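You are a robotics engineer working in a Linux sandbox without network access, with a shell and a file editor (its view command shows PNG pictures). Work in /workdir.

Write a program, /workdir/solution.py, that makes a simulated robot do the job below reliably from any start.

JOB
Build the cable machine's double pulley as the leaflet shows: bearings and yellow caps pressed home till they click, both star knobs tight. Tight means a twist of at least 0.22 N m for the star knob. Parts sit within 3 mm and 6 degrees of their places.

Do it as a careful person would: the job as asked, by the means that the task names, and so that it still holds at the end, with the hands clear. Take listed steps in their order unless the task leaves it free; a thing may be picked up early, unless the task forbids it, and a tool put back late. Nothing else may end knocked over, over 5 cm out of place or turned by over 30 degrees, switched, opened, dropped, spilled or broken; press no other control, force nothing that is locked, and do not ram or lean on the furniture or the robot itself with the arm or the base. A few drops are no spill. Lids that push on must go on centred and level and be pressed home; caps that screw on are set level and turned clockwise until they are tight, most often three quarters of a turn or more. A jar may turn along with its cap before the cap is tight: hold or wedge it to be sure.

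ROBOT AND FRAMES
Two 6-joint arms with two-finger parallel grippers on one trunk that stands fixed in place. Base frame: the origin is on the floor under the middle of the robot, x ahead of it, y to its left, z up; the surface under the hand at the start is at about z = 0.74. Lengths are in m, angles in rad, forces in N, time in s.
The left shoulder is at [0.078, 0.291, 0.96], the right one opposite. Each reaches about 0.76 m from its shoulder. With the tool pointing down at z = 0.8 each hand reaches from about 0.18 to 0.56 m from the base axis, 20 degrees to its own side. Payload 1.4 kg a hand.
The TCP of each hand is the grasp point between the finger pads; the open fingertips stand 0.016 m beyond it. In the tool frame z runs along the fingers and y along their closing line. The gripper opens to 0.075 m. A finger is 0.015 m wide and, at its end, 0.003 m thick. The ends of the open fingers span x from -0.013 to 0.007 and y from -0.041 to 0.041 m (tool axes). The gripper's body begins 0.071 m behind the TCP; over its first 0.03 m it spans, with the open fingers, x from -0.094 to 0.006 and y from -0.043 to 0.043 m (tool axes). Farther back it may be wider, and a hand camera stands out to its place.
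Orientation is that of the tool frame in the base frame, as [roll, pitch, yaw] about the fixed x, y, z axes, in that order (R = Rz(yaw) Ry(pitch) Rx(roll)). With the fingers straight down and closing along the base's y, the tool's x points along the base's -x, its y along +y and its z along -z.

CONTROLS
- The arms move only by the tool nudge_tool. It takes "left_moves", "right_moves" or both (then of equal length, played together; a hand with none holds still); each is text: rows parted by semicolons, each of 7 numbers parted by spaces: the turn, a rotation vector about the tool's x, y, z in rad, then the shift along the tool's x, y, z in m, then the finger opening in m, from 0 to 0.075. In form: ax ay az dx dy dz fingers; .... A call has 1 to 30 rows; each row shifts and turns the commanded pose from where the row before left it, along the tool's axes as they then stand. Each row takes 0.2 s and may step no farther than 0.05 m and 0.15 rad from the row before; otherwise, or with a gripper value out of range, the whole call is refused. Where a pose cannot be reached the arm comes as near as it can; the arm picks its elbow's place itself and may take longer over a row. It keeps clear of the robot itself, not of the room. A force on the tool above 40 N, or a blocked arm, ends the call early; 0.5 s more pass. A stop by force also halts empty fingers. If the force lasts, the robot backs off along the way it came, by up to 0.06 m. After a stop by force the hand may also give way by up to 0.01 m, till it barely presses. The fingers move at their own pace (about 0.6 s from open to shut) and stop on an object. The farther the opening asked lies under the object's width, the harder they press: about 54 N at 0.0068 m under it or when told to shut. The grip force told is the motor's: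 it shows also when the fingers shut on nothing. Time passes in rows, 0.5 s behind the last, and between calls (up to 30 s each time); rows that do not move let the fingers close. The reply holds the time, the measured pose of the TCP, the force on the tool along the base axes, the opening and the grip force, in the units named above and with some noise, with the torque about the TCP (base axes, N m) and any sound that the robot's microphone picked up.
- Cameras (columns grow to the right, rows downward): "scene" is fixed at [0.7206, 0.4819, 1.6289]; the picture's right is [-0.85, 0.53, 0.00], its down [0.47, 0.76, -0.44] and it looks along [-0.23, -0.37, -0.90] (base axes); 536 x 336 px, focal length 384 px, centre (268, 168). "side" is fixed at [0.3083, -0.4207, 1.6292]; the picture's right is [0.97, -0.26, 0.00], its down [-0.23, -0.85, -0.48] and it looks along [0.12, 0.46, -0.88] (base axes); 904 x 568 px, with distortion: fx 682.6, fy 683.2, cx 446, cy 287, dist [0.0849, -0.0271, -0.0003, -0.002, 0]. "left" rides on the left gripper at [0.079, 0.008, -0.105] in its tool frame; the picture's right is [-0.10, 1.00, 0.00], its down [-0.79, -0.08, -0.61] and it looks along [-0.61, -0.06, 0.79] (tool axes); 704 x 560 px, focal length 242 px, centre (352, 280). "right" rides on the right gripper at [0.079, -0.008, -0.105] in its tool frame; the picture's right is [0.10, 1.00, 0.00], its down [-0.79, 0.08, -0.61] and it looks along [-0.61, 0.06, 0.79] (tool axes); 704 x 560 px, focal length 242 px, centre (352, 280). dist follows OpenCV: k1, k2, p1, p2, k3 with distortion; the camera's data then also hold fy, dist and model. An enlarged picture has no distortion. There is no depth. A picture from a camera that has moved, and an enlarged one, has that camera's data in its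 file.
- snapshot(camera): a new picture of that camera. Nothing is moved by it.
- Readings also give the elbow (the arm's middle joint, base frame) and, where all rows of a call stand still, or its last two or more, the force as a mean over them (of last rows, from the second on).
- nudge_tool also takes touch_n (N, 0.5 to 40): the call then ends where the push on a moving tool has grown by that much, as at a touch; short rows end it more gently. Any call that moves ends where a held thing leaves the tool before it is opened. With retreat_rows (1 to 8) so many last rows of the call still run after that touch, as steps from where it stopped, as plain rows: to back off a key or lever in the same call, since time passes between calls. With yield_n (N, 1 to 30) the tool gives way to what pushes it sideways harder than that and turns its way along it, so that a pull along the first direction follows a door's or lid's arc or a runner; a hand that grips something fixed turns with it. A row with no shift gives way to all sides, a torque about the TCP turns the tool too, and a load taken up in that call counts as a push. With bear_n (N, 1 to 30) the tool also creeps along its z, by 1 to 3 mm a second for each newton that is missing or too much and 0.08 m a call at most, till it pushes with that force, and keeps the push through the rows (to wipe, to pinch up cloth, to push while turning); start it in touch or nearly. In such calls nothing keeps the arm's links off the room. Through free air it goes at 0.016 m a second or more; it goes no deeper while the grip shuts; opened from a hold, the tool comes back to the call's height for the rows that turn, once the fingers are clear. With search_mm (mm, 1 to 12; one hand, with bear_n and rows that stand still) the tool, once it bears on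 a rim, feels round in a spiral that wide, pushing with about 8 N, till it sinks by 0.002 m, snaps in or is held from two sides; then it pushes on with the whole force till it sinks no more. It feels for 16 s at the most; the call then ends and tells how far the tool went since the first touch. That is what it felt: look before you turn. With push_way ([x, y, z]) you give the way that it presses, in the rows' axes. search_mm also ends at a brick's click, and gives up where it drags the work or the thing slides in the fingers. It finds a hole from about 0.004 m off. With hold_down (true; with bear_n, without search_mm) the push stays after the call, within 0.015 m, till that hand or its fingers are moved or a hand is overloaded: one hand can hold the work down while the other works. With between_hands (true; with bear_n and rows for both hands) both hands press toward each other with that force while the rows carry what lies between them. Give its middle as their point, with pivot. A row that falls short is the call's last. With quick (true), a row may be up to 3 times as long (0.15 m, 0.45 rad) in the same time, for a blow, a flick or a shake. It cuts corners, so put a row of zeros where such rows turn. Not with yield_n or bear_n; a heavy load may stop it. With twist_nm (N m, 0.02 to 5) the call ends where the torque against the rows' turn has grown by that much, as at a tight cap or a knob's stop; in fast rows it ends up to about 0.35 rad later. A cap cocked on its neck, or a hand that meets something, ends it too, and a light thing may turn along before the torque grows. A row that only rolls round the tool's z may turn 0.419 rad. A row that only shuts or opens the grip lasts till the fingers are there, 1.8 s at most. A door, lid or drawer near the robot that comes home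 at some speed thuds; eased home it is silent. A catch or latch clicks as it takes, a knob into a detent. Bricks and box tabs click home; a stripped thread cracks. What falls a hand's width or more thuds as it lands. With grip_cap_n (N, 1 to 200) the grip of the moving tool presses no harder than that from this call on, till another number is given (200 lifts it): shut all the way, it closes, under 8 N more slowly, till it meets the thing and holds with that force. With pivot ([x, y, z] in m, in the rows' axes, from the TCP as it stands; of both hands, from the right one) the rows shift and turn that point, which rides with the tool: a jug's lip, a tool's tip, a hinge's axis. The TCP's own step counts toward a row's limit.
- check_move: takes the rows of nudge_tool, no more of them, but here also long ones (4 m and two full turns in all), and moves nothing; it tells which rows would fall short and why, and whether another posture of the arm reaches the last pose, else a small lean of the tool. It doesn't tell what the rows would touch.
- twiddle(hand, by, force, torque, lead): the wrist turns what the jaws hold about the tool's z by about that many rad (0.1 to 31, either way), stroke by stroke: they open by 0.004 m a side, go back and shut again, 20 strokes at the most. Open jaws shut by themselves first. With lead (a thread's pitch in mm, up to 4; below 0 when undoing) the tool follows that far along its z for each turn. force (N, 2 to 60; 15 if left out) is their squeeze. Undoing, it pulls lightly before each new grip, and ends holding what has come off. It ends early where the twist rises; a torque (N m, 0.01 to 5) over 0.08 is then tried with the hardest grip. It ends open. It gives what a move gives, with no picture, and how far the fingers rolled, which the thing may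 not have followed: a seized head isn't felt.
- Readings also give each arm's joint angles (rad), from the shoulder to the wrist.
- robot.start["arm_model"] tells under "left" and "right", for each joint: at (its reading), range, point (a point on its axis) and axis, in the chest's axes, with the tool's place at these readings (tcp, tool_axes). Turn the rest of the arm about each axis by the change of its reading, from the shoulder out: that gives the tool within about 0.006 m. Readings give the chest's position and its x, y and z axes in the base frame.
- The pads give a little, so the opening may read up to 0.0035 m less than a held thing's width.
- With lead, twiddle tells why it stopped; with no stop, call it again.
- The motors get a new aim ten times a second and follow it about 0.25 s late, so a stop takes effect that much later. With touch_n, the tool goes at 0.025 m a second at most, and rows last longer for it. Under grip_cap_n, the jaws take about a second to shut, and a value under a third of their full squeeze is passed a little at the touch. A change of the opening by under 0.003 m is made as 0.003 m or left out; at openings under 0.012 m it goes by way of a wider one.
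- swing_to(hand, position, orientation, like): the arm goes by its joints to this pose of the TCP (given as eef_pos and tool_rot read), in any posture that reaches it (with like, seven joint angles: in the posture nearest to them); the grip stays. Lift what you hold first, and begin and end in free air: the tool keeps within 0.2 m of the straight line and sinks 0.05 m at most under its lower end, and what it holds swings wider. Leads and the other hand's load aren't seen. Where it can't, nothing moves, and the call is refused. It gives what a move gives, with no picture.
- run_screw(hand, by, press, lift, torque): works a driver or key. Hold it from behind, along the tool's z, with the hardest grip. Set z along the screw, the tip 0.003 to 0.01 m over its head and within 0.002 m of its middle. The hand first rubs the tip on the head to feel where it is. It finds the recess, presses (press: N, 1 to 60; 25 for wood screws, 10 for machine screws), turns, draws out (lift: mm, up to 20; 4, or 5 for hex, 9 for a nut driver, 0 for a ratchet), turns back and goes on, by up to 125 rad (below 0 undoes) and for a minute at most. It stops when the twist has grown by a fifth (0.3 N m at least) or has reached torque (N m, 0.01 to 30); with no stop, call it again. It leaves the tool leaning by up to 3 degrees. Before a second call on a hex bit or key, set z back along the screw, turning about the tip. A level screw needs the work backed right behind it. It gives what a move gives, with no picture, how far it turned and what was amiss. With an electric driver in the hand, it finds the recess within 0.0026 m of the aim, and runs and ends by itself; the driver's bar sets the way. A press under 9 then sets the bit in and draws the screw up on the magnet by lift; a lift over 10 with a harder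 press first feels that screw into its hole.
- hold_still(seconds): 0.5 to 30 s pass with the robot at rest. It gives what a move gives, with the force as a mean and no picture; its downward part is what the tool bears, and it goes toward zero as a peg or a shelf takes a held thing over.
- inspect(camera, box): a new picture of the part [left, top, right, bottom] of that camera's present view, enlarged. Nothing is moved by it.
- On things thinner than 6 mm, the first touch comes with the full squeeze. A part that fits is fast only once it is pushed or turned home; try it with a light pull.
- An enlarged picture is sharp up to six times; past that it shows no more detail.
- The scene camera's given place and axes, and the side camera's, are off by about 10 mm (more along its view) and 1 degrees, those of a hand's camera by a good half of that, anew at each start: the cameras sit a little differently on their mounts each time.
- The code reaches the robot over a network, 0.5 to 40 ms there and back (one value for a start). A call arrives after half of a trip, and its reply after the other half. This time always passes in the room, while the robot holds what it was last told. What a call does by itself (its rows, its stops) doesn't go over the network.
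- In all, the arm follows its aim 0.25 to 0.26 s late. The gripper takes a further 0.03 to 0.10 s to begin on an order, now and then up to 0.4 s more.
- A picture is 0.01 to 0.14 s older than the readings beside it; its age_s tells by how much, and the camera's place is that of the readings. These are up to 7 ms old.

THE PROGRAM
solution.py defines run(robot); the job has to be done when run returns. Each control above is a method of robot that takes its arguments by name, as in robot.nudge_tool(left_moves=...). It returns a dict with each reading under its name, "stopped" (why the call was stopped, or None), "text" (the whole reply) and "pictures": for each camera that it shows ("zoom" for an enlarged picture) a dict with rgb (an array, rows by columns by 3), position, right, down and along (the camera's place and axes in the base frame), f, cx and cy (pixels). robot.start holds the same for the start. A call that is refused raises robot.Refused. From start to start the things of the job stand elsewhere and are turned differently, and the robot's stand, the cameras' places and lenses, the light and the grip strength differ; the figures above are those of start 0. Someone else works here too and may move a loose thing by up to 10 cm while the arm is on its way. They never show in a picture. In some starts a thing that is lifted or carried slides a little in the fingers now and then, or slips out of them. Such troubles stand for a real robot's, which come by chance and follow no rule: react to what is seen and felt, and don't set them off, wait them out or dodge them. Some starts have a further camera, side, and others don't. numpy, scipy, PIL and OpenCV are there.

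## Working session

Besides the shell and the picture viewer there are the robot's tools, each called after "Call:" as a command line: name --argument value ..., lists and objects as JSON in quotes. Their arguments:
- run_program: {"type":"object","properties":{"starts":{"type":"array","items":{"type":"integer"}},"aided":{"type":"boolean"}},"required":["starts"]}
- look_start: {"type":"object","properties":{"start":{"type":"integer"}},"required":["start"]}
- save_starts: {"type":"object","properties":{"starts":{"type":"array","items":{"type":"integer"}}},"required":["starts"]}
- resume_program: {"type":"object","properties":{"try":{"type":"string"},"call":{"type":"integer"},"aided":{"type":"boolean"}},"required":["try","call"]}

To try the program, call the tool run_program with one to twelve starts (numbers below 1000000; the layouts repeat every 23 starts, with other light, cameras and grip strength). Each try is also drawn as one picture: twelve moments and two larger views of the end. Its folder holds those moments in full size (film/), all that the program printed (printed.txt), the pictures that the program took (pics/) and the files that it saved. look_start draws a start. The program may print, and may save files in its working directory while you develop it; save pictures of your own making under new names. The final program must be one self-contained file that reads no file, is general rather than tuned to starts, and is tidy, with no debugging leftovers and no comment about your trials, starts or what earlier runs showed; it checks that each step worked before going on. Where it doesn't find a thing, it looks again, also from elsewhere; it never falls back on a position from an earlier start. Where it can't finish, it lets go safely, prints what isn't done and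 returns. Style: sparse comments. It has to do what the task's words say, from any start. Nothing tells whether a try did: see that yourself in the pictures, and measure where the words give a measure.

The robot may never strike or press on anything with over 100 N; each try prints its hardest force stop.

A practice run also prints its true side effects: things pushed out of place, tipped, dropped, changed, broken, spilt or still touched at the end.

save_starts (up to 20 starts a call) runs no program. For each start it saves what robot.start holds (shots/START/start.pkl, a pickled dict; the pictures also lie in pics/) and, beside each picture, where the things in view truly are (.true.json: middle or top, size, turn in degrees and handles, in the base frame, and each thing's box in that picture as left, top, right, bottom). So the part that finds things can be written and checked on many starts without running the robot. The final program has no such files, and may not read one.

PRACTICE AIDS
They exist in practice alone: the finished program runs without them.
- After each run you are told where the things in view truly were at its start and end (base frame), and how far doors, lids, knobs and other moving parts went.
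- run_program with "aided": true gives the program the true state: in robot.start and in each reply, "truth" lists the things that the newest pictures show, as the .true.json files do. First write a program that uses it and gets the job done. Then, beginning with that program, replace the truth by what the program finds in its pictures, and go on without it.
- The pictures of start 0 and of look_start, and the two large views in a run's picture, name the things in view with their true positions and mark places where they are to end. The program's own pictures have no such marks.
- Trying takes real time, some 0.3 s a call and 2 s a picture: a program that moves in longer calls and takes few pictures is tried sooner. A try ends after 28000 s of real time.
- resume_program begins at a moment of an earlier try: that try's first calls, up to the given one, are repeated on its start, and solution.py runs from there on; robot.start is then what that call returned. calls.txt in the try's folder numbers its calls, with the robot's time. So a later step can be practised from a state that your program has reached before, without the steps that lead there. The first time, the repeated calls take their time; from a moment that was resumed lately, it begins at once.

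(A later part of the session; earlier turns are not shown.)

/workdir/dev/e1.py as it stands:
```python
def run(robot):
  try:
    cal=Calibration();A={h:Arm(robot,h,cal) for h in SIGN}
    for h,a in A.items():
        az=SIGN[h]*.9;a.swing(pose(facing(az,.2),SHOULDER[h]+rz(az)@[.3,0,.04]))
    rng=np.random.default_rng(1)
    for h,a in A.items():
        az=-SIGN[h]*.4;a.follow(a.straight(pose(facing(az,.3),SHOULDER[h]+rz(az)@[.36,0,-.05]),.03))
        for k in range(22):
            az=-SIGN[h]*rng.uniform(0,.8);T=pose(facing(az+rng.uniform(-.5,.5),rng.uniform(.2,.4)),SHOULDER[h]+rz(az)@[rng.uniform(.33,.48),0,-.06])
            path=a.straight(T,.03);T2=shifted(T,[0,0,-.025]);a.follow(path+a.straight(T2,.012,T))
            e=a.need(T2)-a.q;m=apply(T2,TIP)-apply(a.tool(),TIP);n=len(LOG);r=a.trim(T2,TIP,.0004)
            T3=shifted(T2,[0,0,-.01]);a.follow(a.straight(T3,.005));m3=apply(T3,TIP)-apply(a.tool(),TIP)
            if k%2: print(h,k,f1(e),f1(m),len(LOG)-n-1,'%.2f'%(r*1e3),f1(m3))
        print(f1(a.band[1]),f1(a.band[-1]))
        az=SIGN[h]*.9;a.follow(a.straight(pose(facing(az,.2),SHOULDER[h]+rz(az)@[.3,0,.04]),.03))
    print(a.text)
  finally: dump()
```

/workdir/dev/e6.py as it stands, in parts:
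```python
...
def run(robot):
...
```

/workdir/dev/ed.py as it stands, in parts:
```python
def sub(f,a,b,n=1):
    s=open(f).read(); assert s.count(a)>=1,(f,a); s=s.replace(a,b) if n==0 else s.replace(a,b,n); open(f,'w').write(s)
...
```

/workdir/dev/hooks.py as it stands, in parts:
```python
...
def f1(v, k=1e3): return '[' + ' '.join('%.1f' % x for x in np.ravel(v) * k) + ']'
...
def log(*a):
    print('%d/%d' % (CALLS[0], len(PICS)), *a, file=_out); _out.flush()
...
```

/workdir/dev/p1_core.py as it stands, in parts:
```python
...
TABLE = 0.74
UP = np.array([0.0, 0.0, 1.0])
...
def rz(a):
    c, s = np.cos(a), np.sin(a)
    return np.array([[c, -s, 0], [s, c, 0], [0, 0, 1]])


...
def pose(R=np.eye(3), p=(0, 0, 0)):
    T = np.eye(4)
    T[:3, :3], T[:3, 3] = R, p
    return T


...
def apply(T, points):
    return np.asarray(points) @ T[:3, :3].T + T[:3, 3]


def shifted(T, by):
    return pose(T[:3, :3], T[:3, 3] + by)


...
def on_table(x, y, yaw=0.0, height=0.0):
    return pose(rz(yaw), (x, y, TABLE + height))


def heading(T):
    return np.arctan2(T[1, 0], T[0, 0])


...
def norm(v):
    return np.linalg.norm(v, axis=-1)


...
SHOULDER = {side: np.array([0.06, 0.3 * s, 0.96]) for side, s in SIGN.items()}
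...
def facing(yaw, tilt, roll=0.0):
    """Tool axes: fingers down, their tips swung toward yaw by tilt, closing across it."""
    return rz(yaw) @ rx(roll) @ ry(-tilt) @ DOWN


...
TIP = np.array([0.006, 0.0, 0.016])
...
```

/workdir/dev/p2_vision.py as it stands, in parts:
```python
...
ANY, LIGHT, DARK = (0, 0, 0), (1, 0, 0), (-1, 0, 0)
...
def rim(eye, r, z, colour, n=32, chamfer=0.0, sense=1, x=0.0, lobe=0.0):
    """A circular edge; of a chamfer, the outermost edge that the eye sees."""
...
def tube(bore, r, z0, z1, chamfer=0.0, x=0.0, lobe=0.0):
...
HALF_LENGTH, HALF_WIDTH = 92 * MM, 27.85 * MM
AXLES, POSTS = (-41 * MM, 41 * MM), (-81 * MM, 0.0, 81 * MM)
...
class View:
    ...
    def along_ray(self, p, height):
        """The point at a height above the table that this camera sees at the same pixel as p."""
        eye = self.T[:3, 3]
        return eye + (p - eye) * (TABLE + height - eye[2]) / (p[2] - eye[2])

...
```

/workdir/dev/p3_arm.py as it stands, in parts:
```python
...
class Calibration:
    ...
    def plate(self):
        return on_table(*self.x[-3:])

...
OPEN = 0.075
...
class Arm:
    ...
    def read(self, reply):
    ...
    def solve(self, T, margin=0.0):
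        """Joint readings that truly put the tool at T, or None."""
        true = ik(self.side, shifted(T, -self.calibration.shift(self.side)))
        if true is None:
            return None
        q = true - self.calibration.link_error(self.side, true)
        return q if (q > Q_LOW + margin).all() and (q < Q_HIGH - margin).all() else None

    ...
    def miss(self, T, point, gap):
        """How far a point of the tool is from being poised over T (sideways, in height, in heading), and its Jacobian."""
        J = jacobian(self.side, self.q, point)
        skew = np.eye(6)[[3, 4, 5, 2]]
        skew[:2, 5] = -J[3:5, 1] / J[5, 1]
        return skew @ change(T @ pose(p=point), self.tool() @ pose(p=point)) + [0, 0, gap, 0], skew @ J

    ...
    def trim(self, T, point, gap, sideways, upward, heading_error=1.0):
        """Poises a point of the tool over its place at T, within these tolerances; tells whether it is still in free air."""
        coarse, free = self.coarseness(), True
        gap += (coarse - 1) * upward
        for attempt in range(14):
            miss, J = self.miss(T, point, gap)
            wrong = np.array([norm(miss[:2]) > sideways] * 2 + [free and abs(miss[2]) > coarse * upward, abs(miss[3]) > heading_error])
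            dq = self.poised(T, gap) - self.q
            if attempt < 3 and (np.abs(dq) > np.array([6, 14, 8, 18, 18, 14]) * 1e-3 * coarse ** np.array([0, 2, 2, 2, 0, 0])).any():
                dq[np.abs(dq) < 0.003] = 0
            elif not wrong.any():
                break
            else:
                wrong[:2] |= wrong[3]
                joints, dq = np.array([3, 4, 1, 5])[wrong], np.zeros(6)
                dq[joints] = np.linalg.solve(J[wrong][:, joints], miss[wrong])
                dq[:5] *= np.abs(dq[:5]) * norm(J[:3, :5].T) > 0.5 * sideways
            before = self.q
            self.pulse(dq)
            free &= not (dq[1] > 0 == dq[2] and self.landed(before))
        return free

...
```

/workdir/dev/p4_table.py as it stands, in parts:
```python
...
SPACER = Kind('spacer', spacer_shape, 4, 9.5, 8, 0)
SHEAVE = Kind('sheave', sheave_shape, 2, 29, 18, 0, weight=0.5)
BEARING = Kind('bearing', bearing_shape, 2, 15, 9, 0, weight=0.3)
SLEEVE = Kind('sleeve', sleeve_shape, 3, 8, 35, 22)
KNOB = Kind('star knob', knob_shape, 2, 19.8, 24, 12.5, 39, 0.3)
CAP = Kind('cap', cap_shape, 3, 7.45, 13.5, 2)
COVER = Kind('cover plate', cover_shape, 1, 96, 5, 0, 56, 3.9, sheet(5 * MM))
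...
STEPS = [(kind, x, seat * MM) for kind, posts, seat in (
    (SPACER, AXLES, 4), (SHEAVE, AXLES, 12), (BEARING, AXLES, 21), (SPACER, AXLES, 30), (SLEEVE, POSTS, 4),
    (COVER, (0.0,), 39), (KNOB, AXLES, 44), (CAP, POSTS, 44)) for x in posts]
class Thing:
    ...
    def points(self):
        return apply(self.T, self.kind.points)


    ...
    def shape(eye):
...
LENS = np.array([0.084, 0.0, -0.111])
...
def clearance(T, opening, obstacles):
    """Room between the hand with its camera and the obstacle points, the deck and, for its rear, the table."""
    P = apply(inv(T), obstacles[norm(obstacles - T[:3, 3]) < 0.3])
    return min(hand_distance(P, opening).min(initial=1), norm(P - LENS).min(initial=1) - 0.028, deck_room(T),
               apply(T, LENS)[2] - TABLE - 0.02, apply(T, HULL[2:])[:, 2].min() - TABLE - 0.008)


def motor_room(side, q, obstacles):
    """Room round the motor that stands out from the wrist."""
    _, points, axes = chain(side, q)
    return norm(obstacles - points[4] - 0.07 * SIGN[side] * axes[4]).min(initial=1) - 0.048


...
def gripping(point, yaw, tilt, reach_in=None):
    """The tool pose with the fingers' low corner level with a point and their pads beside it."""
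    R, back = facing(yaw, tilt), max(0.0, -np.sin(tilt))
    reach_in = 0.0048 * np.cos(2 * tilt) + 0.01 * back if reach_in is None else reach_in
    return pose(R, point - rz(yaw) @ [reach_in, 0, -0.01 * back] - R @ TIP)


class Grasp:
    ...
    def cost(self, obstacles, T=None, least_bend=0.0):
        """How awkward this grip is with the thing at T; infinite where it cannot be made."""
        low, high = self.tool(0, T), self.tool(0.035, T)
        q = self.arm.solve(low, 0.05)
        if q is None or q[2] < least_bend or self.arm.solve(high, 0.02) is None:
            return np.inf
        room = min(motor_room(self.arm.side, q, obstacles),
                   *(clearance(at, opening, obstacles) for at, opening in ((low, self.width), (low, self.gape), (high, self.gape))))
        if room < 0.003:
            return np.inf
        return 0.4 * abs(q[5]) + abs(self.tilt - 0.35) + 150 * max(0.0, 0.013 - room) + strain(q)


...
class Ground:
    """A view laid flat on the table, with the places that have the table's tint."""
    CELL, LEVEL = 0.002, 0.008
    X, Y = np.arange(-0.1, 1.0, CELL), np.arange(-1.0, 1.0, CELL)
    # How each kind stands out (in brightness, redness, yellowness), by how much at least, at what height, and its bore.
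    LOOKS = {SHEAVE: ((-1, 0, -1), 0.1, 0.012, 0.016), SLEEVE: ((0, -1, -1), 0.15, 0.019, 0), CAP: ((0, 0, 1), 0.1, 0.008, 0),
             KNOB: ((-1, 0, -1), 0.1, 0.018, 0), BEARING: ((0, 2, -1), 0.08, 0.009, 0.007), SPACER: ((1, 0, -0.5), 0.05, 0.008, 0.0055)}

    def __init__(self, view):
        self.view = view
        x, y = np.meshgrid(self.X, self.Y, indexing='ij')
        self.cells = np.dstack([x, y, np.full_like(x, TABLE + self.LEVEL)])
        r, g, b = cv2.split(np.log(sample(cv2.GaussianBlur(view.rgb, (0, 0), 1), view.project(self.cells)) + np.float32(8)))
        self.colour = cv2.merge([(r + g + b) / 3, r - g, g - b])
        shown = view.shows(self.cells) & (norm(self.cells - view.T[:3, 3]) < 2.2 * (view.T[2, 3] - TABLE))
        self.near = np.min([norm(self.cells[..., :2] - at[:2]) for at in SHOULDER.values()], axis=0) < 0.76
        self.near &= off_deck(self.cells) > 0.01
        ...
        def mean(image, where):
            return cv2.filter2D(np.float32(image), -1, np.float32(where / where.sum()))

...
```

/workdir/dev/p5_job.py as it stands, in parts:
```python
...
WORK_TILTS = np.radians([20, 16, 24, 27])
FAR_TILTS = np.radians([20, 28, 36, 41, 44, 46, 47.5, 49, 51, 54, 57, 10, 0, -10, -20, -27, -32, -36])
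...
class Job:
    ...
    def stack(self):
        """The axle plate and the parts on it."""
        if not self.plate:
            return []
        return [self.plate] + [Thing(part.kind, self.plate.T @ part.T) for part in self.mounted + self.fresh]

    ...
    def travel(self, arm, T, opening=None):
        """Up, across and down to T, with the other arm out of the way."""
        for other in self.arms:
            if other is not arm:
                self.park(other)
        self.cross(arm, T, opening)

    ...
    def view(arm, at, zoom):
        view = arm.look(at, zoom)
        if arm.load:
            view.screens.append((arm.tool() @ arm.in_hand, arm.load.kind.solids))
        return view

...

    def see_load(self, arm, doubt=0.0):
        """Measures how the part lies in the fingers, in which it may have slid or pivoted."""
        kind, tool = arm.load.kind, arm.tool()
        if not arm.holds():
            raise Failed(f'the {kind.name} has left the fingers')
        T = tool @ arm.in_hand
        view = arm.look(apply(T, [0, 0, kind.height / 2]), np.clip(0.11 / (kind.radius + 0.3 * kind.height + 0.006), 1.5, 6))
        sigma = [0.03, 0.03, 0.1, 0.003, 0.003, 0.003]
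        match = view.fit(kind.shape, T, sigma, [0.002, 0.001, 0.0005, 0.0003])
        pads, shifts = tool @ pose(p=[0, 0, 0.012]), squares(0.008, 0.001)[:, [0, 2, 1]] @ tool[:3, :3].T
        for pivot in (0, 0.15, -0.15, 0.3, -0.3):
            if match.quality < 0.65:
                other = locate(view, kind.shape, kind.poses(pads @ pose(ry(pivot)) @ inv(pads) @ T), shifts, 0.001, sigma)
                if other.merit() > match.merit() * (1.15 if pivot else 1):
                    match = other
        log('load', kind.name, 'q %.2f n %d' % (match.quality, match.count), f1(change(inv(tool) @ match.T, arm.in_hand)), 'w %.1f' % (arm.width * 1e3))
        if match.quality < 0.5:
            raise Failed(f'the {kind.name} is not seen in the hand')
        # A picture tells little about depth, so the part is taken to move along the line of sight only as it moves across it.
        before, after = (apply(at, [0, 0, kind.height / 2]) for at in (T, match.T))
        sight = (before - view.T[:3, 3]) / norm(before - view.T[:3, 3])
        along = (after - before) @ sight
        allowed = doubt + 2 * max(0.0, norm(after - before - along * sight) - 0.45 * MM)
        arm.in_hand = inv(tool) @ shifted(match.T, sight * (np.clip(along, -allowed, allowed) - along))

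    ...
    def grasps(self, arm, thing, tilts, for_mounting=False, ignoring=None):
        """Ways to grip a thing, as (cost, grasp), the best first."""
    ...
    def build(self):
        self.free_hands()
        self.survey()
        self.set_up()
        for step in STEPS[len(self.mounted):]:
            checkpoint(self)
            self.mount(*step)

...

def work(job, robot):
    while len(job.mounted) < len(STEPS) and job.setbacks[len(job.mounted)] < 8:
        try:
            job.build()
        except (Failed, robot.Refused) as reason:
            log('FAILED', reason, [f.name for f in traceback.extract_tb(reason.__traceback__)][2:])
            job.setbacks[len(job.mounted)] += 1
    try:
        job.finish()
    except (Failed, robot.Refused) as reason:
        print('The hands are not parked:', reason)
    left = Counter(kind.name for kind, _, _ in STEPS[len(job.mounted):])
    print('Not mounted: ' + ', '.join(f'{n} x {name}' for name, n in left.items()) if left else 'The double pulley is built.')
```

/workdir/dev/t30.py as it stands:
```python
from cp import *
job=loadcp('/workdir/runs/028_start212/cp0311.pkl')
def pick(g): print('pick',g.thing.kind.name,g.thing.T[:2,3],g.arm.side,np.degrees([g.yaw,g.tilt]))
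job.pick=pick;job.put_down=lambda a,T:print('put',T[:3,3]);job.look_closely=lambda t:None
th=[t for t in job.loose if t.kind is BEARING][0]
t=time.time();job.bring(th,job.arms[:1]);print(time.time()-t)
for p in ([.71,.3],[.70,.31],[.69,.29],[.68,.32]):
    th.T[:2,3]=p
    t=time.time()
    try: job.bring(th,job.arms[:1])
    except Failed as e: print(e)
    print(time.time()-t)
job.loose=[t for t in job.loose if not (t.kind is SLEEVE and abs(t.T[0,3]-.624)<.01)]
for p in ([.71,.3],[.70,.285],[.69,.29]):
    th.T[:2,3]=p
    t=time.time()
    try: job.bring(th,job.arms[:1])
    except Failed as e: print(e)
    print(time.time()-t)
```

```bash
cd /workdir/dev; cat > final.py <<'E'
import re,glob,ast,sys
s=''.join(open(f).read() for f in sorted(glob.glob('/workdir/dev/p[1-9]_*.py')))
out=[l for l in s.split('\n') if not re.match(r"\s*(if [^:]*: )?(log\(|checkpoint\(self\))",l)]
s='\n'.join(out)
assert s.count("def work(job, robot):\n")==1
s=s.replace("def work(job, robot):\n","def run(robot):\n    job = Job(robot)\n")
a="""        except (Failed, robot.Refused) as reason:
            job.setbacks"""
assert s.count(a)==1
s=s.replace(a,a.replace(' as reason',''))
for w in ('f1(','traceback','checkpoint',' log(','open('):
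    assert w not in s,w
tree=ast.parse(s)
# unused names and undefined names
import builtins,collections
names=collections.Counter(re.findall(r'[A-Za-z_][A-Za-z_0-9]*',s))
defs=set()
for n in ast.walk(tree):
    if isinstance(n,(ast.FunctionDef,ast.ClassDef)): defs.add(n.name)
    if isinstance(n,ast.Name) and isinstance(n.ctx,ast.Store): defs.add(n.id)
    if isinstance(n,ast.Attribute) and isinstance(n.ctx,ast.Store): defs.add(n.attr)
    if isinstance(n,ast.arg): defs.add(n.arg)
    if isinstance(n,ast.alias): defs.add(n.asname or n.name)
    if isinstance(n,ast.ExceptHandler) and n.name: defs.add(n.name)
print('once:',[d for d in defs if names[d]<2])
print('undefined:',{n.id for n in ast.walk(tree) if isinstance(n,ast.Name) and n.id not in defs and not hasattr(builtins,n.id)})
for f in ast.walk(tree):
    if isinstance(f,ast.FunctionDef):
        st={n.id for n in ast.walk(f) if isinstance(n,ast.Name) and isinstance(n.ctx,ast.Store)}|{a.arg for a in f.args.args}
        ld={n.id for n in ast.walk(f) if isinstance(n,ast.Name) and isinstance(n.ctx,ast.Load)}
        if st-ld-{'_'}: print('unused in',f.name,st-ld-{'_'})
open(sys.argv[1],'w').write(s)
L=[len(l) for l in s.split('\n')]
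print(len(L),'lines; >120:',sum(x>120 for x in L),'>140:',sum(x>140 for x in L),'max',max(L))
E
python3 final.py /workdir/dev/final_out.py; cat p2_vision.py
```

```text
once: ['run']
undefined: set()
unused in leaflet_shape {'_eye'}
unused in shape {'_eye'}
unused in see_load {'self'}
2012 lines; >120: 69 >140: 4 max 168


# ---------------------------------------------------------------- edge models
# An edge sample is a row: point, tangent, outward normal, and how the colour differs inside from outside.
# A shape gives its edge samples as seen from an eye, and the solids that hide what lies behind them.

ANY, LIGHT, DARK = (0, 0, 0), (1, 0, 0), (-1, 0, 0)
RED, LIT_RED, ORANGE = (0, 1, 0), (0.7, 0.7, 0), (0, 0.7, 0.7)
YELLOW, BLUE, BLEACHED = (0, 0, 1), (-0.6, -0.5, -0.6), (0.5, -0.6, -0.6)


def line(a, b, normal, colour, n):
    a, b = np.array(a, float), np.array(b, float)
    points = a + (b - a) * (np.arange(n)[:, None] + 0.5) / n
    return np.c_[points, np.tile(np.r_[(b - a) / norm(b - a), normal, colour], (n, 1))]


def rim(eye, r, z, colour, n=32, chamfer=0.0, sense=1, x=0.0, lobe=0.0):
    """A circular edge; of a chamfer, the outermost edge that the eye sees."""
    a = (np.arange(n) + 0.5) * 2 * np.pi / n
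    radial, along = np.c_[np.cos(a), np.sin(a), 0 * a], np.c_[-np.sin(a), np.cos(a), 0 * a]
    radius = (r + lobe * np.cos(6 * a))[:, None]
    points = [x, 0, z] + radius * radial
    tangent = radius * along - 6 * lobe * np.sin(6 * a)[:, None] * radial
    seen = np.sum((sense * radial + UP) * (eye - points), axis=1) > 0
    points -= chamfer * np.where(seen[:, None], UP, sense * radial)
    return np.c_[points, tangent / norm(tangent)[:, None], sense * radial, np.tile(colour, (n, 1))]


def flanks(eye, r, z0, z1, colour, n, x=0.0):
    toward = np.arctan2(eye[1], eye[0] - x)
    spread = np.arccos(min(1.0, r / (np.hypot(eye[0] - x, eye[1]) + 1e-9)))
    normals = [np.array([np.cos(a), np.sin(a), 0]) for a in (toward - spread, toward + spread)]
    return np.vstack([line([x, 0, z0] + r * out, [x, 0, z1] + r * out, out, colour, n) for out in normals])


def tube(bore, r, z0, z1, chamfer=0.0, x=0.0, lobe=0.0):
    def contains(P, margin):
        hit = (P[..., 2] > z0 - margin) & (P[..., 2] < z1 + margin) & (np.abs(P[..., 1]) < r + lobe + margin)
        dx, dy, z = (P[hit] - [x, 0, 0]).T
        cut = np.maximum(0, z - z1 + chamfer) - margin
        radius = np.hypot(dx, dy)
        hit[hit] = (radius < r - cut + (lobe and lobe * np.cos(6 * np.arctan2(dy, dx)))) & ((radius > bore + cut) | (bore == 0))
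        return hit
    return [contains]


def board(thick, holes):
    def contains(P, margin):
        hit = (np.abs(P - [0, 0, thick / 2]) < np.array([HALF_LENGTH, HALF_WIDTH, thick / 2]) + margin).all(-1)
        for x, r in holes:
            hit[hit] = np.hypot(P[hit][:, 0] - x, P[hit][:, 1]) > r - margin
        return hit
    return [contains]


def slab(eye, thick, n):
    corners = np.array([[1, 1], [-1, 1], [-1, -1], [1, -1]]) * [HALF_LENGTH, HALF_WIDTH]
    edges = []
    for i, count in enumerate((n, n // 2, n, n // 2)):
        a, b = corners[i], corners[(i + 1) % 4]
        normal = np.r_[(a + b) / norm(a + b), 0]
        near = (eye[:2] - a) @ normal[:2] > 0
        edges.append(line([*a, thick], [*b, thick], normal, LIT_RED if near else RED, count))
        if near:
            edges.append(line([*a, 0], [*b, 0], normal, RED, count // 2))
    return edges


HALF_LENGTH, HALF_WIDTH = 92 * MM, 27.85 * MM
AXLES, POSTS = (-41 * MM, 41 * MM), (-81 * MM, 0.0, 81 * MM)
AXLE_TOP, POST_TOP, PLATE_TOP, COVER_SEAT = 59.4 * MM, 54.4 * MM, 3.95 * MM, 39 * MM


def post_shape(x):
    r, top, chamfer = (4.87 * MM, AXLE_TOP, 0.94 * MM) if x in AXLES else (3.87 * MM, POST_TOP, 1.25 * MM)
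    return lambda eye: ([flanks(eye, r, 0.01, top - 0.003, ANY, 12, x), rim(eye, r - chamfer, top, ANY, 20, x=x),
                         rim(eye, r, top - chamfer, ANY, 16, x=x)], tube(0, r, 0, top, chamfer, x))


def plate_shape(eye):
    posts = [post_shape(x)(eye) for x in POSTS + AXLES]
    return slab(eye, PLATE_TOP, 44) + sum((edges for edges, _ in posts), []), sum((solids for _, solids in posts), [])


def cover_shape(eye):
    holes = [(x, 5.5 * MM) for x in AXLES] + [(x, 4.5 * MM) for x in POSTS]
    return slab(eye, 5 * MM, 44) + [rim(eye, r, 5 * MM, LIT_RED, 20, 0.3 * MM, -1, x) for x, r in holes], board(5 * MM, holes)


def spacer_shape(eye):
    r, bore, top = 9.5 * MM, 5.34 * MM, 8 * MM
    return ([rim(eye, r, top, ANY, 48, 0.72 * MM), rim(eye, bore, top, LIGHT, 32, MM, -1), rim(eye, r, 0.4 * MM, ANY, 32)],
            tube(bore, r, 0, top, MM))


def bearing_shape(eye):
    r, bore, top, seal = 15 * MM, 5.42 * MM, 9 * MM, 8.96 * MM
    return ([rim(eye, 12.5 * MM, seal, ORANGE, 56), rim(eye, 8.16 * MM, seal, ORANGE, 36, sense=-1),
             rim(eye, r, top, ANY, 24, 0.9 * MM), rim(eye, bore, top, ANY, 16, MM, -1)], tube(bore, r, 0, top, 0.9 * MM))


def sheave_shape(eye):
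    r, pocket, bore, top, floor = 29 * MM, 15.39 * MM, 5.38 * MM, 18 * MM, 8.87 * MM
    return ([rim(eye, r, top, DARK, 56, 1.1 * MM), rim(eye, r, 0.86 * MM, DARK, 48),
             rim(eye, pocket, top, ANY, 36, 0.87 * MM, -1), rim(eye, 15 * MM, floor, LIGHT, 36),
             rim(eye, bore, floor, ANY, 20, sense=-1)], tube(pocket, r, 0, top, 1.1 * MM) + tube(bore, r, 0, floor))


def sleeve_shape(eye):
    r, bore, top = 8 * MM, 4.36 * MM, 35 * MM
    return ([rim(eye, r, top, ANY, 36, 0.89 * MM), rim(eye, bore, top, LIGHT, 24, 1.06 * MM, -1),
             rim(eye, r, 0.3 * MM, BLUE, 36), flanks(eye, r, 1 * MM, 33 * MM, BLUE, 16)], tube(bore, r, 0, top, 0.89 * MM))


def cap_shape(eye):
    return ([rim(eye, 6.9 * MM, 13.7 * MM, ANY, 36), rim(eye, 7.5 * MM, 0.35 * MM, YELLOW, 56),
             flanks(eye, 7.5 * MM, 1 * MM, 13 * MM, YELLOW, 12)], tube(0, 7.5 * MM, 0, 13.7 * MM, 0.6 * MM))


def knob_shape(eye):
    r, lobe, hub, under, top = 18.06 * MM, 1.78 * MM, 11.42 * MM, 12.64 * MM, 24 * MM
    return ([rim(eye, 16.8 * MM, top, ANY, 72, lobe=1.61 * MM), rim(eye, r, under, DARK, 72, lobe=lobe), rim(eye, hub, 0, DARK, 24)],
            tube(0, r, under, top, 1.56 * MM, lobe=lobe) + tube(0, hub, 0, under))


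LEAFLET_TOP = np.array([0.15, 0, 0.259])


def leaflet_shape(_eye):
    side = np.array([0, 0.208, 0])
    return [line(-side, side, (-0.5, 0, -0.87), BLEACHED, 60)] + [
        line(s * side, s * side + LEAFLET_TOP, (0, s, 0), ANY, 30) for s in (-1, 1)], []


def finger_shape(opening):
    def shape(_eye):
        edges = []
        for s in (-1, 1):
            for a, b, normal, n in (((6.23, 2.99, 14), (6.12, 6.32, -4), (0, s, 0), 14),
                                    ((6.2, 7.03, -10), (6.23, 14.54, -28), (0, s, 0), 14),
                                    ((5.92, 1.2, 16), (5.92, 2.2, 16), (0, 0, 1), 5),
                                    ((4, 0, 15.54), (-4, 0, 15.5), (0, -s, 0), 10),
                                    ((-6.78, 0, 13.5), (-23.48, 0.1, -6), (0, -s, 0), 14)):
                a, b = ((np.array(p) * MM + [0, opening / 2, 0]) * [1, s, 1] for p in (a, b))
                edges.append(line(a, b, normal, DARK, n))
        return edges, []
    return shape


def inside(P, solids, margin):
    hit = np.zeros(P.shape[:-1], bool)
    for contains in solids:
        hit |= contains(P, margin)
    return hit


# ---------------------------------------------------------------- pictures

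RAY = np.r_[np.arange(0.6, 4, 0.7), np.arange(4, 30, 1.5), np.arange(30, 120, 3)] * MM


def sample(image, u):
    u = u.astype(np.float32)
    return cv2.remap(image, u[..., 0], u[..., 1], cv2.INTER_LINEAR, borderMode=cv2.BORDER_REPLICATE)


class Match:
    """A fitted pose with its information matrix and the share of edges found."""

    def __init__(self, T, information=np.zeros((6, 6)), quality=0.0, count=0):
        self.T, self.information, self.quality, self.count = T, information, quality, count

    def merit(self):
        return self.quality * np.sqrt(self.count)


class View:
    """One picture with its camera's pose, and what is known to stand in the way."""

    def __init__(self, picture, T):
        self.rgb, self.f, self.T = picture['rgb'], picture['f'], T
        self.centre = np.array([picture['cx'], picture['cy']]) - 0.5
        self.size = np.array(self.rgb.shape[1::-1])
        self.hand, self.screens = None, []
        r, g, b = cv2.split(cv2.GaussianBlur(self.rgb.astype(np.float32), (0, 0), 0.7))
        self.features = cv2.merge([(r + g + b) / 3, 1.2 * (r - g), 1.2 * (g - b)])

    def project(self, P):
        X = apply(inv(self.T), P)
        return self.centre + self.f * X[..., :2] / np.maximum(X[..., 2:], 1e-3)

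    def along_ray(self, p, height):
        """The point at a height above the table that this camera sees at the same pixel as p."""
        eye = self.T[:3, 3]
        return eye + (p - eye) * (TABLE + height - eye[2]) / (p[2] - eye[2])

    def level(self, T, height=0.0):
        """T slid along its line of sight till it lies flat at a height above the table."""
        return on_table(*self.along_ray(T[:3, 3], height)[:2], heading(T), height)

    def scale(self, p):
        """Pixels to a metre at p."""
        return self.f / max(apply(inv(self.T), p)[2], 0.03)

    def shows(self, P, border=3):
        u = self.project(P)
        return (apply(inv(self.T), P)[..., 2] > 0.02) & ((u > border) & (u < self.size - 1 - border)).all(-1)

    def rays(self, P):
        way = self.T[:3, 3] - P
        return P[:, None] + RAY[:, None] * (way / norm(way)[:, None])[:, None]

    def screened(self, rays):
        hit = np.zeros(len(rays), bool)
        if self.hand is not None:
            tool, opening = self.hand
            way = rays[:, 0] - self.T[:3, 3]
            steps = np.arange(0.05, 0.16, 0.003)
            near_eye = self.T[:3, 3] + steps[:, None] * (way / norm(way)[:, None])[:, None]
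            hit |= (hand_distance(apply(inv(tool), rays), opening) < np.minimum(0.03 * RAY, MM)).any(1)
            hit |= ((hand_distance(apply(inv(tool), near_eye), opening) < MM) & (steps < norm(way)[:, None] - 0.1)).any(1)
        for T, solids in self.screens:
            hit |= inside(apply(inv(T), rays), solids, 0.3 * MM).any(1)
        return hit

    def edges(self, shape, T):
        """The visible edge samples: points, their pixels, their normals in the picture, their colours."""
        edges, solids = shape(inv(T)[:3] @ self.T[:, 3])
        E = np.vstack(edges)
        E = E[self.shows(apply(T, E[:, :3]))]
        rays = self.rays(apply(T, E[:, :3]))
        E = E[~(inside(apply(inv(T), rays), solids, -0.25 * MM).any(1) | self.screened(rays))]
        u, ahead, out = (self.project(apply(T, E[:, :3] + 1e-4 * w)) for w in (0, E[:, 3:6], E[:, 6:9]))
        n = (ahead - u)[:, ::-1] * [1, -1]
        n *= (np.where(np.sum(n * (out - u), axis=1) < 0, -1, 1) / (norm(n) + 1e-12))[:, None]
        return E[:, :3], u, n, E[:, 9:]

    def blurred(self, sigma):
        return self.features if sigma < 0.9 else cv2.GaussianBlur(self.features, (0, 0), sigma)

    @staticmethod
    def strength(step, brightness, colours):
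        """How much a colour step looks like the expected edge."""
        signed = np.maximum(np.einsum('ijk,ik->ij', step, colours), 0)
        contrast = np.where(colours.any(1)[:, None], signed, norm(step)) / (brightness + 20)
        return np.sqrt(np.clip((contrast - 0.025) / 0.1, 0, None))

    def search(self, shape, T, shifts, step):
        """Scores the shape at T moved by each of the shifts, which lie a step apart."""
        P, _, n, colours = self.edges(shape, T)
        if len(P) < 10:
            return np.zeros(len(shifts))
        gap = max(1.0, 0.6 * step * self.scale(T[:3, 3]))
        image = self.blurred(gap * 0.8)
        u = self.project(apply(T, P)[:, None] + shifts)
        a, b = sample(image, u - gap * n[:, None]), sample(image, u + gap * n[:, None])
        found = self.strength(a - b, (a[..., 0] + b[..., 0]) / 2, colours)
        return np.mean(np.minimum(found, 1.5) * ((u > 0) & (u < self.size - 1)).all(-1), axis=0)

    def peaks(self, u, n, colours, reach):
        """Candidate edges along each normal: their offsets in pixels and their strengths."""
        step = max(1.0, reach / 14)
        along = np.arange(-reach - 2 * step, reach + 2.5 * step, step)
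        image, across = self.blurred(0.6 * step), n[:, ::-1] * [-1, 1]
        profile = sum(sample(image, (u + k * across)[:, None] + along[:, None] * n[:, None]) for k in (-1.5, 0, 1.5)) / 3
        s = self.strength(profile[:, :-2] - profile[:, 2:], profile[:, 1:-1, 0], colours) ** 2
        a, b, c = s[:, :-2], s[:, 1:-1], s[:, 2:]
        at = along[2:-2] + step * np.clip(0.5 * (a - c) / np.minimum(a - 2 * b + c, -1e-9), -0.5, 0.5)
        return at, np.where((b >= a) & (b > c), np.sqrt(b), 0)

    def fit(self, shape, T, sigma, reaches, prior=None, slack=0.2 * MM):
        """Pulls the shape onto the picture's edges; sigma tells how far its pose may stray from the prior."""
        prior = T if prior is None else prior
        stiffness = np.diag(np.array(sigma, float) ** -2)
        for reach in reaches:
            P, u, n, colours = self.edges(shape, T)
            if len(P) < 12:
                return Match(T)
            reach = max(3.0, reach * self.scale(apply(T, P).mean(0)))
            at, strength = self.peaks(u, n, colours, reach)
            rows = np.arange(len(P))
            for spread in np.geomspace(0.6 * reach, max(0.8, 0.2 * reach), 5):
                X = apply(T, P)
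                moved = np.sum((self.project(X) - u) * n, axis=1)
                best = np.argmax(np.minimum(strength, 1.6) * np.exp(-0.5 * ((at - moved[:, None]) / spread) ** 2), axis=1)
                error, found = at[rows, best] - moved, strength[rows, best]
                weight = np.minimum(found, 1) / (1 + (error / (0.6 * spread)) ** 2) ** 2 / (2 * spread) ** 2
                C = apply(inv(self.T), X)
                G = self.f / C[:, 2:] * np.c_[n, -np.sum(n * C[:, :2], axis=1) / C[:, 2]] @ self.T[:3, :3].T
                J = np.c_[np.cross(X - T[:3, 3], G), G]
                information = J.T @ (J * weight[:, None])
                T = changed(T, np.linalg.solve(information + stiffness, J.T @ (weight * error) - stiffness @ change(T, prior)))
        good = (np.abs(error) < max(1.0, slack * self.scale(T[:3, 3]))) & (found > 0.3)
        return Match(T, information, good.mean(), good.sum())


def told_pose(picture):
    U, _, V = np.linalg.svd(np.array([picture['right'], picture['down'], picture['along']]).T)
    return pose(U @ V, picture['position'])


def photograph(robot, camera, T, at=None, zoom=1.0):
    """A view from the camera that stands at T, enlarged round a point."""
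    if zoom <= 1:
        return View(robot.snapshot(camera=camera)['pictures'][camera], T)
    lens = robot.start['pictures'][camera]
    size, X = np.array(lens['rgb'].shape[1::-1]), apply(inv(T), at)
    half = np.round(size / 2 / zoom)
    middle = np.round(np.clip([lens['cx'], lens['cy']] + lens['f'] * X[:2] / max(X[2], 0.01), half, size - half))
    box = [int(v) for v in (*(middle - half), *(middle + half))]
    return View(robot.inspect(camera=camera, box=box)['pictures']['zoom'], T)


def panorama(robot, camera, T, n):
    """The camera's whole view, put together from n by n enlarged pictures."""
    lens = robot.start['pictures'][camera]
    size = np.array(lens['rgb'].shape[1::-1])
    rgb, centre = np.zeros((*size[::-1] * n, 3), np.uint8), n * np.array([lens['cx'], lens['cy']])
    tile = size // n + 4
    for i, j in np.ndindex(n, n):
        corner = (size - tile) * [i, j] // (n - 1)
        picture = robot.inspect(camera=camera, box=[int(v) for v in (*corner, *(corner + tile))])['pictures']['zoom']
        scale = n * lens['f'] / picture['f']
        M = np.c_[scale * np.eye(2), centre - 0.5 - scale * (np.array([picture['cx'], picture['cy']]) - 0.5)]
        cv2.warpAffine(picture['rgb'], M, rgb.shape[1::-1], rgb, borderMode=cv2.BORDER_TRANSPARENT)
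    return View({'rgb': rgb, 'f': n * lens['f'], 'cx': centre[0], 'cy': centre[1]}, T)
```

```bash
cd /workdir/dev; grep -n '.\{131,\}' p[1-5]_*.py | grep -v "log("
```

```text
p2_vision.py:123:    return ([rim(eye, 16.8 * MM, top, ANY, 72, lobe=1.61 * MM), rim(eye, r, under, DARK, 72, lobe=lobe), rim(eye, hub, 0, DARK, 24)],
p3_arm.py:239:            wrong = np.array([norm(miss[:2]) > sideways] * 2 + [free and abs(miss[2]) > coarse * upward, abs(miss[3]) > heading_error])
p3_arm.py:241:            if attempt < 3 and (np.abs(dq) > np.array([6, 14, 8, 18, 18, 14]) * 1e-3 * coarse ** np.array([0, 2, 2, 2, 0, 0])).any():
p4_table.py:11:    return np.array([[x, y, z] for x in np.linspace(-HALF_LENGTH, HALF_LENGTH, 32) for y in np.linspace(-HALF_WIDTH, HALF_WIDTH, 5)])
p4_table.py:67:            solids += [lambda P, margin, back=back, contains=contains: contains(apply(back, P), margin) for contains in part.kind.solids]
p4_table.py:69:                E = np.vstack(part.kind.shape(apply(back, eye))[0][:-5 if part.kind is COVER else None])[::1 if part.kind is COVER else 4]
p4_table.py:76:HULL = np.array([LENS, TIP] + [[x, y, z] for x in (-0.094, -0.044, 0.006) for y in (-0.046, 0.046) for z in (-0.071, -0.12, -0.17)]
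p4_table.py:149:                   *(clearance(at, opening, obstacles) for at, opening in ((low, self.width), (low, self.gape), (high, self.gape))))
p4_table.py:180:             KNOB: ((-1, 0, -1), 0.1, 0.018, 0), BEARING: ((0, 2, -1), 0.08, 0.009, 0.007), SPACER: ((1, 0, -0.5), 0.05, 0.008, 0.0055)}
p4_table.py:212:        contrast = [mean(image, (d < 0) & (sector == k)) - mean(image, (d > 0.002) & (d < 0.01) & (sector == k)) for k in range(sectors)]
p4_table.py:240:            T = on_table(*self.view.along_ray(self.cells[spot], red_height)[:2], yaws[responses[:, spot[0], spot[1]].argmax()], height)
p4_table.py:264:            response = self.response(look, lambda x, y: np.abs(np.hypot(x, y) - middle) + middle - kind.radius, kind.radius + 0.025, 6)
p5_job.py:45:        top = max([thing.points()[:, 2].max() for thing in self.stack() + self.loose if thing is not arm.load], default=TABLE + 0.06)
p5_job.py:126:            shifts = np.vstack([squares(0.021, 0.0015) + depth * UP for depth in np.arange(-0.03, 0.031, 0.003)]) @ view.T[:3, :3].T
p5_job.py:182:            T = pose(facing(azimuth + swing, tilt + np.clip(beside - 0.1, 0, 0.3)), [*(SHOULDER[arm.side] + rz(azimuth) @ [reach, 0, 0])[:2], z])
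p5_job.py:332:        """Finds the axle plate, then yields views of the table; the scene camera's comes last unless the plate has set it right."""
p5_job.py:361:        return Counter(kind for kind, _, _ in STEPS[len(self.mounted + self.fresh):]) - Counter(thing.kind for thing in self.loose)
p5_job.py:556:            if 0 < norm((other.T - thing.T)[:2, 3]) < 0.2 and any(self.grasps(arm, thing, FAR_TILTS, ignoring=other) for arm in self.arms):
p5_job.py:581:            if all(arm.solve(shifted(goal, h * UP), 0.1) is not None for h in (0, 0.1)) and clearance(goal, arm.width + 0.012, obstacles) > 0.012:
p5_job.py:635:        obstacles = obstacles[(norm(local[:, :2]) > (kind.radius + 0.001 if self.fresh else 0.006)) & (local[:, 2] > heights[0] + (0.01 if kind is BEARING else 0.002))]
p5_job.py:772:        self.travel(arm, gripping(apply(self.plate.T, [x, 0, 0.09]), heading(self.plate.T) + yaw, WORK_TILTS[0]), min(OPEN, kind.width + 0.012))
p5_job.py:827:                    if all(arm.solve(T, 0.1) is not None and clearance(T, 0.056, obstacles) > 0.005 for T in poses) and q[2] > 0.8:
```

```bash
cd /workdir/dev; python3 - <<'E'
from ed import *
f='p2_vision.py'
sub(f,"""rim(eye, r, under, DARK, 72, lobe=lobe), rim(eye, hub, 0, DARK, 24)],
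            tube(0, r, under""","""rim(eye, r, under, DARK, 72, lobe=lobe),
             rim(eye, hub, 0, DARK, 24)], tube(0, r, under""",1)
f='p3_arm.py'
sub(f,"""            wrong = np.array([norm(miss[:2]) > sideways] * 2 + [free and abs(miss[2]) > coarse * upward, abs(miss[3]) > heading_error])
""","""            astray = norm(miss[:2]) > sideways
            wrong = np.array([astray, astray, free and abs(miss[2]) > coarse * upward, abs(miss[3]) > heading_error])
""",1)
sub(f,"""(np.abs(dq) > np.array([6, 14, 8, 18, 18, 14]) * 1e-3 * coarse ** np.array([0, 2, 2, 2, 0, 0])).any():""","""(np.abs(dq) > far_off).any():""",1)
sub(f,"""        gap += (coarse - 1) * upward
""","""        gap += (coarse - 1) * upward
        far_off = np.array([6, 14, 8, 18, 18, 14]) * 1e-3 * coarse ** np.array([0, 2, 2, 2, 0, 0])
""",1)
f='p4_table.py'
sub(f,"""    return np.array([[x, y, z] for x in np.linspace(-HALF_LENGTH, HALF_LENGTH, 32) for y in np.linspace(-HALF_WIDTH, HALF_WIDTH, 5)])""",
"""    return np.array([[x * HALF_LENGTH, y * HALF_WIDTH, z] for x in np.linspace(-1, 1, 32) for y in np.linspace(-1, 1, 5)])""",1)
sub(f,"""contains(apply(back, P), margin) for contains in part.kind.solids]""","""contains(apply(back, P), margin)
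                       for contains in part.kind.solids]""",1)
sub(f,"""                E = np.vstack(part.kind.shape(apply(back, eye))[0][:-5 if part.kind is COVER else None])[::1 if part.kind is COVER else 4]
""","""                own = part.kind.shape(apply(back, eye))[0]
                E = np.vstack(own[:-len(AXLES + POSTS)]) if part.kind is COVER else np.vstack(own)[::4]
""",1)
sub(f,"""HULL = np.array([LENS, TIP] + [[x, y, z] for x in (-0.094, -0.044, 0.006) for y in (-0.046, 0.046) for z in (-0.071, -0.12, -0.17)]
                + [[x, y, -0.03] for x in (-0.044, 0.006) for y in (-0.046, 0.046)])""","""HULL = np.array([LENS, TIP, *product((-0.094, -0.044, 0.006), (-0.046, 0.046), (-0.071, -0.12, -0.17)),
                 *product((-0.044, 0.006), (-0.046, 0.046), (-0.03,))])""",1)
sub(f,"""        room = min(motor_room(self.arm.side, q, obstacles),
                   *(clearance(at, opening, obstacles) for at, opening in ((low, self.width), (low, self.gape), (high, self.gape))))
""","""        room = min(clearance(low, self.width, obstacles), clearance(low, self.gape, obstacles),
                   clearance(high, self.gape, obstacles), motor_room(self.arm.side, q, obstacles))
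""",1)
sub(f,"""    LOOKS = {SHEAVE: ((-1, 0, -1), 0.1, 0.012, 0.016), SLEEVE: ((0, -1, -1), 0.15, 0.019, 0), CAP: ((0, 0, 1), 0.1, 0.008, 0),
             KNOB: ((-1, 0, -1), 0.1, 0.018, 0), BEARING: ((0, 2, -1), 0.08, 0.009, 0.007), SPACER: ((1, 0, -0.5), 0.05, 0.008, 0.0055)}
""","""    LOOKS = {SHEAVE: ((-1, 0, -1), 0.1, 0.012, 0.016), SLEEVE: ((0, -1, -1), 0.15, 0.019, 0),
             CAP: ((0, 0, 1), 0.1, 0.008, 0), KNOB: ((-1, 0, -1), 0.1, 0.018, 0),
             BEARING: ((0, 2, -1), 0.08, 0.009, 0.007), SPACER: ((1, 0, -0.5), 0.05, 0.008, 0.0055)}
""",1)
sub(f,"""mean(image, (d > 0.002) & (d < 0.01) & (sector == k)) for k in range(sectors)]""","""mean(image, (d > 0.002) & (d < 0.01) & (sector == k))
                    for k in range(sectors)]""",1)
sub(f,"""            T = on_table(*self.view.along_ray(self.cells[spot], red_height)[:2], yaws[responses[:, spot[0], spot[1]].argmax()], height)
""","""            yaw = yaws[responses[:, spot[0], spot[1]].argmax()]
            T = on_table(*self.view.along_ray(self.cells[spot], red_height)[:2], yaw, height)
""",1)
sub(f,"""+ middle - kind.radius, kind.radius + 0.025, 6)""","""+ middle - kind.radius,
                                     kind.radius + 0.025, 6)""",1)
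f='p5_job.py'
sub(f,"""        top = max([thing.points()[:, 2].max() for thing in self.stack() + self.loose if thing is not arm.load], default=TABLE + 0.06)
""","""        top = max([thing.points()[:, 2].max() for thing in self.stack() + self.loose if thing is not arm.load],
                  default=TABLE + 0.06)
""",1)
sub(f,"""for depth in np.arange(-0.03, 0.031, 0.003)]) @ view.T[:3, :3].T
""","""for depth in np.arange(-0.03, 0.031, 0.003)])
            shifts = shifts @ view.T[:3, :3].T
""",1)
sub(f,"""            T = pose(facing(azimuth + swing, tilt + np.clip(beside - 0.1, 0, 0.3)), [*(SHOULDER[arm.side] + rz(azimuth) @ [reach, 0, 0])[:2], z])
""","""            x, y, _ = SHOULDER[arm.side] + rz(azimuth) @ [reach, 0, 0]
            T = pose(facing(azimuth + swing, tilt + np.clip(beside - 0.1, 0, 0.3)), (x, y, z))
""",1)
sub(f,"Finds the axle plate, then yields views of the table; the scene camera's comes last unless the plate has set it right.","Finds the axle plate, then yields views of the table; the scene camera's is first once its pose is checked.",1)
sub(f,"""        return Counter(kind for kind, _, _ in STEPS[len(self.mounted + self.fresh):]) - Counter(thing.kind for thing in self.loose)
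""","""        needed = Counter(kind for kind, _, _ in STEPS[len(self.mounted + self.fresh):])
        return needed - Counter(thing.kind for thing in self.loose)
""",1)
sub(f,"""            if 0 < norm((other.T - thing.T)[:2, 3]) < 0.2 and any(self.grasps(arm, thing, FAR_TILTS, ignoring=other) for arm in self.arms):
""","""            beside = 0 < norm((other.T - thing.T)[:2, 3]) < 0.2
            if beside and any(self.grasps(arm, thing, FAR_TILTS, ignoring=other) for arm in self.arms):
""",1)
sub(f,"""            if all(arm.solve(shifted(goal, h * UP), 0.1) is not None for h in (0, 0.1)) and clearance(goal, arm.width + 0.012, obstacles) > 0.012:
""","""            reached = all(arm.solve(shifted(goal, h * UP), 0.1) is not None for h in (0, 0.1))
            if reached and clearance(goal, arm.width + 0.012, obstacles) > 0.012:
""",1)
sub(f,"""        obstacles = obstacles[(norm(local[:, :2]) > (kind.radius + 0.001 if self.fresh else 0.006)) & (local[:, 2] > heights[0] + (0.01 if kind is BEARING else 0.002))]
""","""        beside = norm(local[:, :2]) > (kind.radius + 0.001 if self.fresh else 0.006)
        obstacles = obstacles[beside & (local[:, 2] > heights[0] + (0.01 if kind is BEARING else 0.002))]
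""",1)
sub(f,"""        self.travel(arm, gripping(apply(self.plate.T, [x, 0, 0.09]), heading(self.plate.T) + yaw, WORK_TILTS[0]), min(OPEN, kind.width + 0.012))
""","""        over = gripping(apply(self.plate.T, [x, 0, 0.09]), heading(self.plate.T) + yaw, WORK_TILTS[0])
        self.travel(arm, over, min(OPEN, kind.width + 0.012))
""",1)
sub(f,"""                    if all(arm.solve(T, 0.1) is not None and clearance(T, 0.056, obstacles) > 0.005 for T in poses) and q[2] > 0.8:
""","""                    free = all(arm.solve(T, 0.1) is not None and clearance(T, 0.056, obstacles) > 0.005 for T in poses)
                    if free and q[2] > 0.8:
""",1)
sub(f,"""    def see_load(self, arm, doubt=0.0):""","""    @staticmethod
    def see_load(arm, doubt=0.0):""",1)
E
python3 final.py final_out.py; ./mk.sh hooks.py e6.py; python3 t30.py | head -3
```

```text
once: ['run']
undefined: set()
unused in leaflet_shape {'_eye'}
unused in shape {'_eye'}
2030 lines; >120: 48 >140: 0 max 130
2160 ../solution.py
pick bearing [0.217  0.3373] left [315. -32.]
put [0.49  0.275 0.74 ]
4.54771876335144
```

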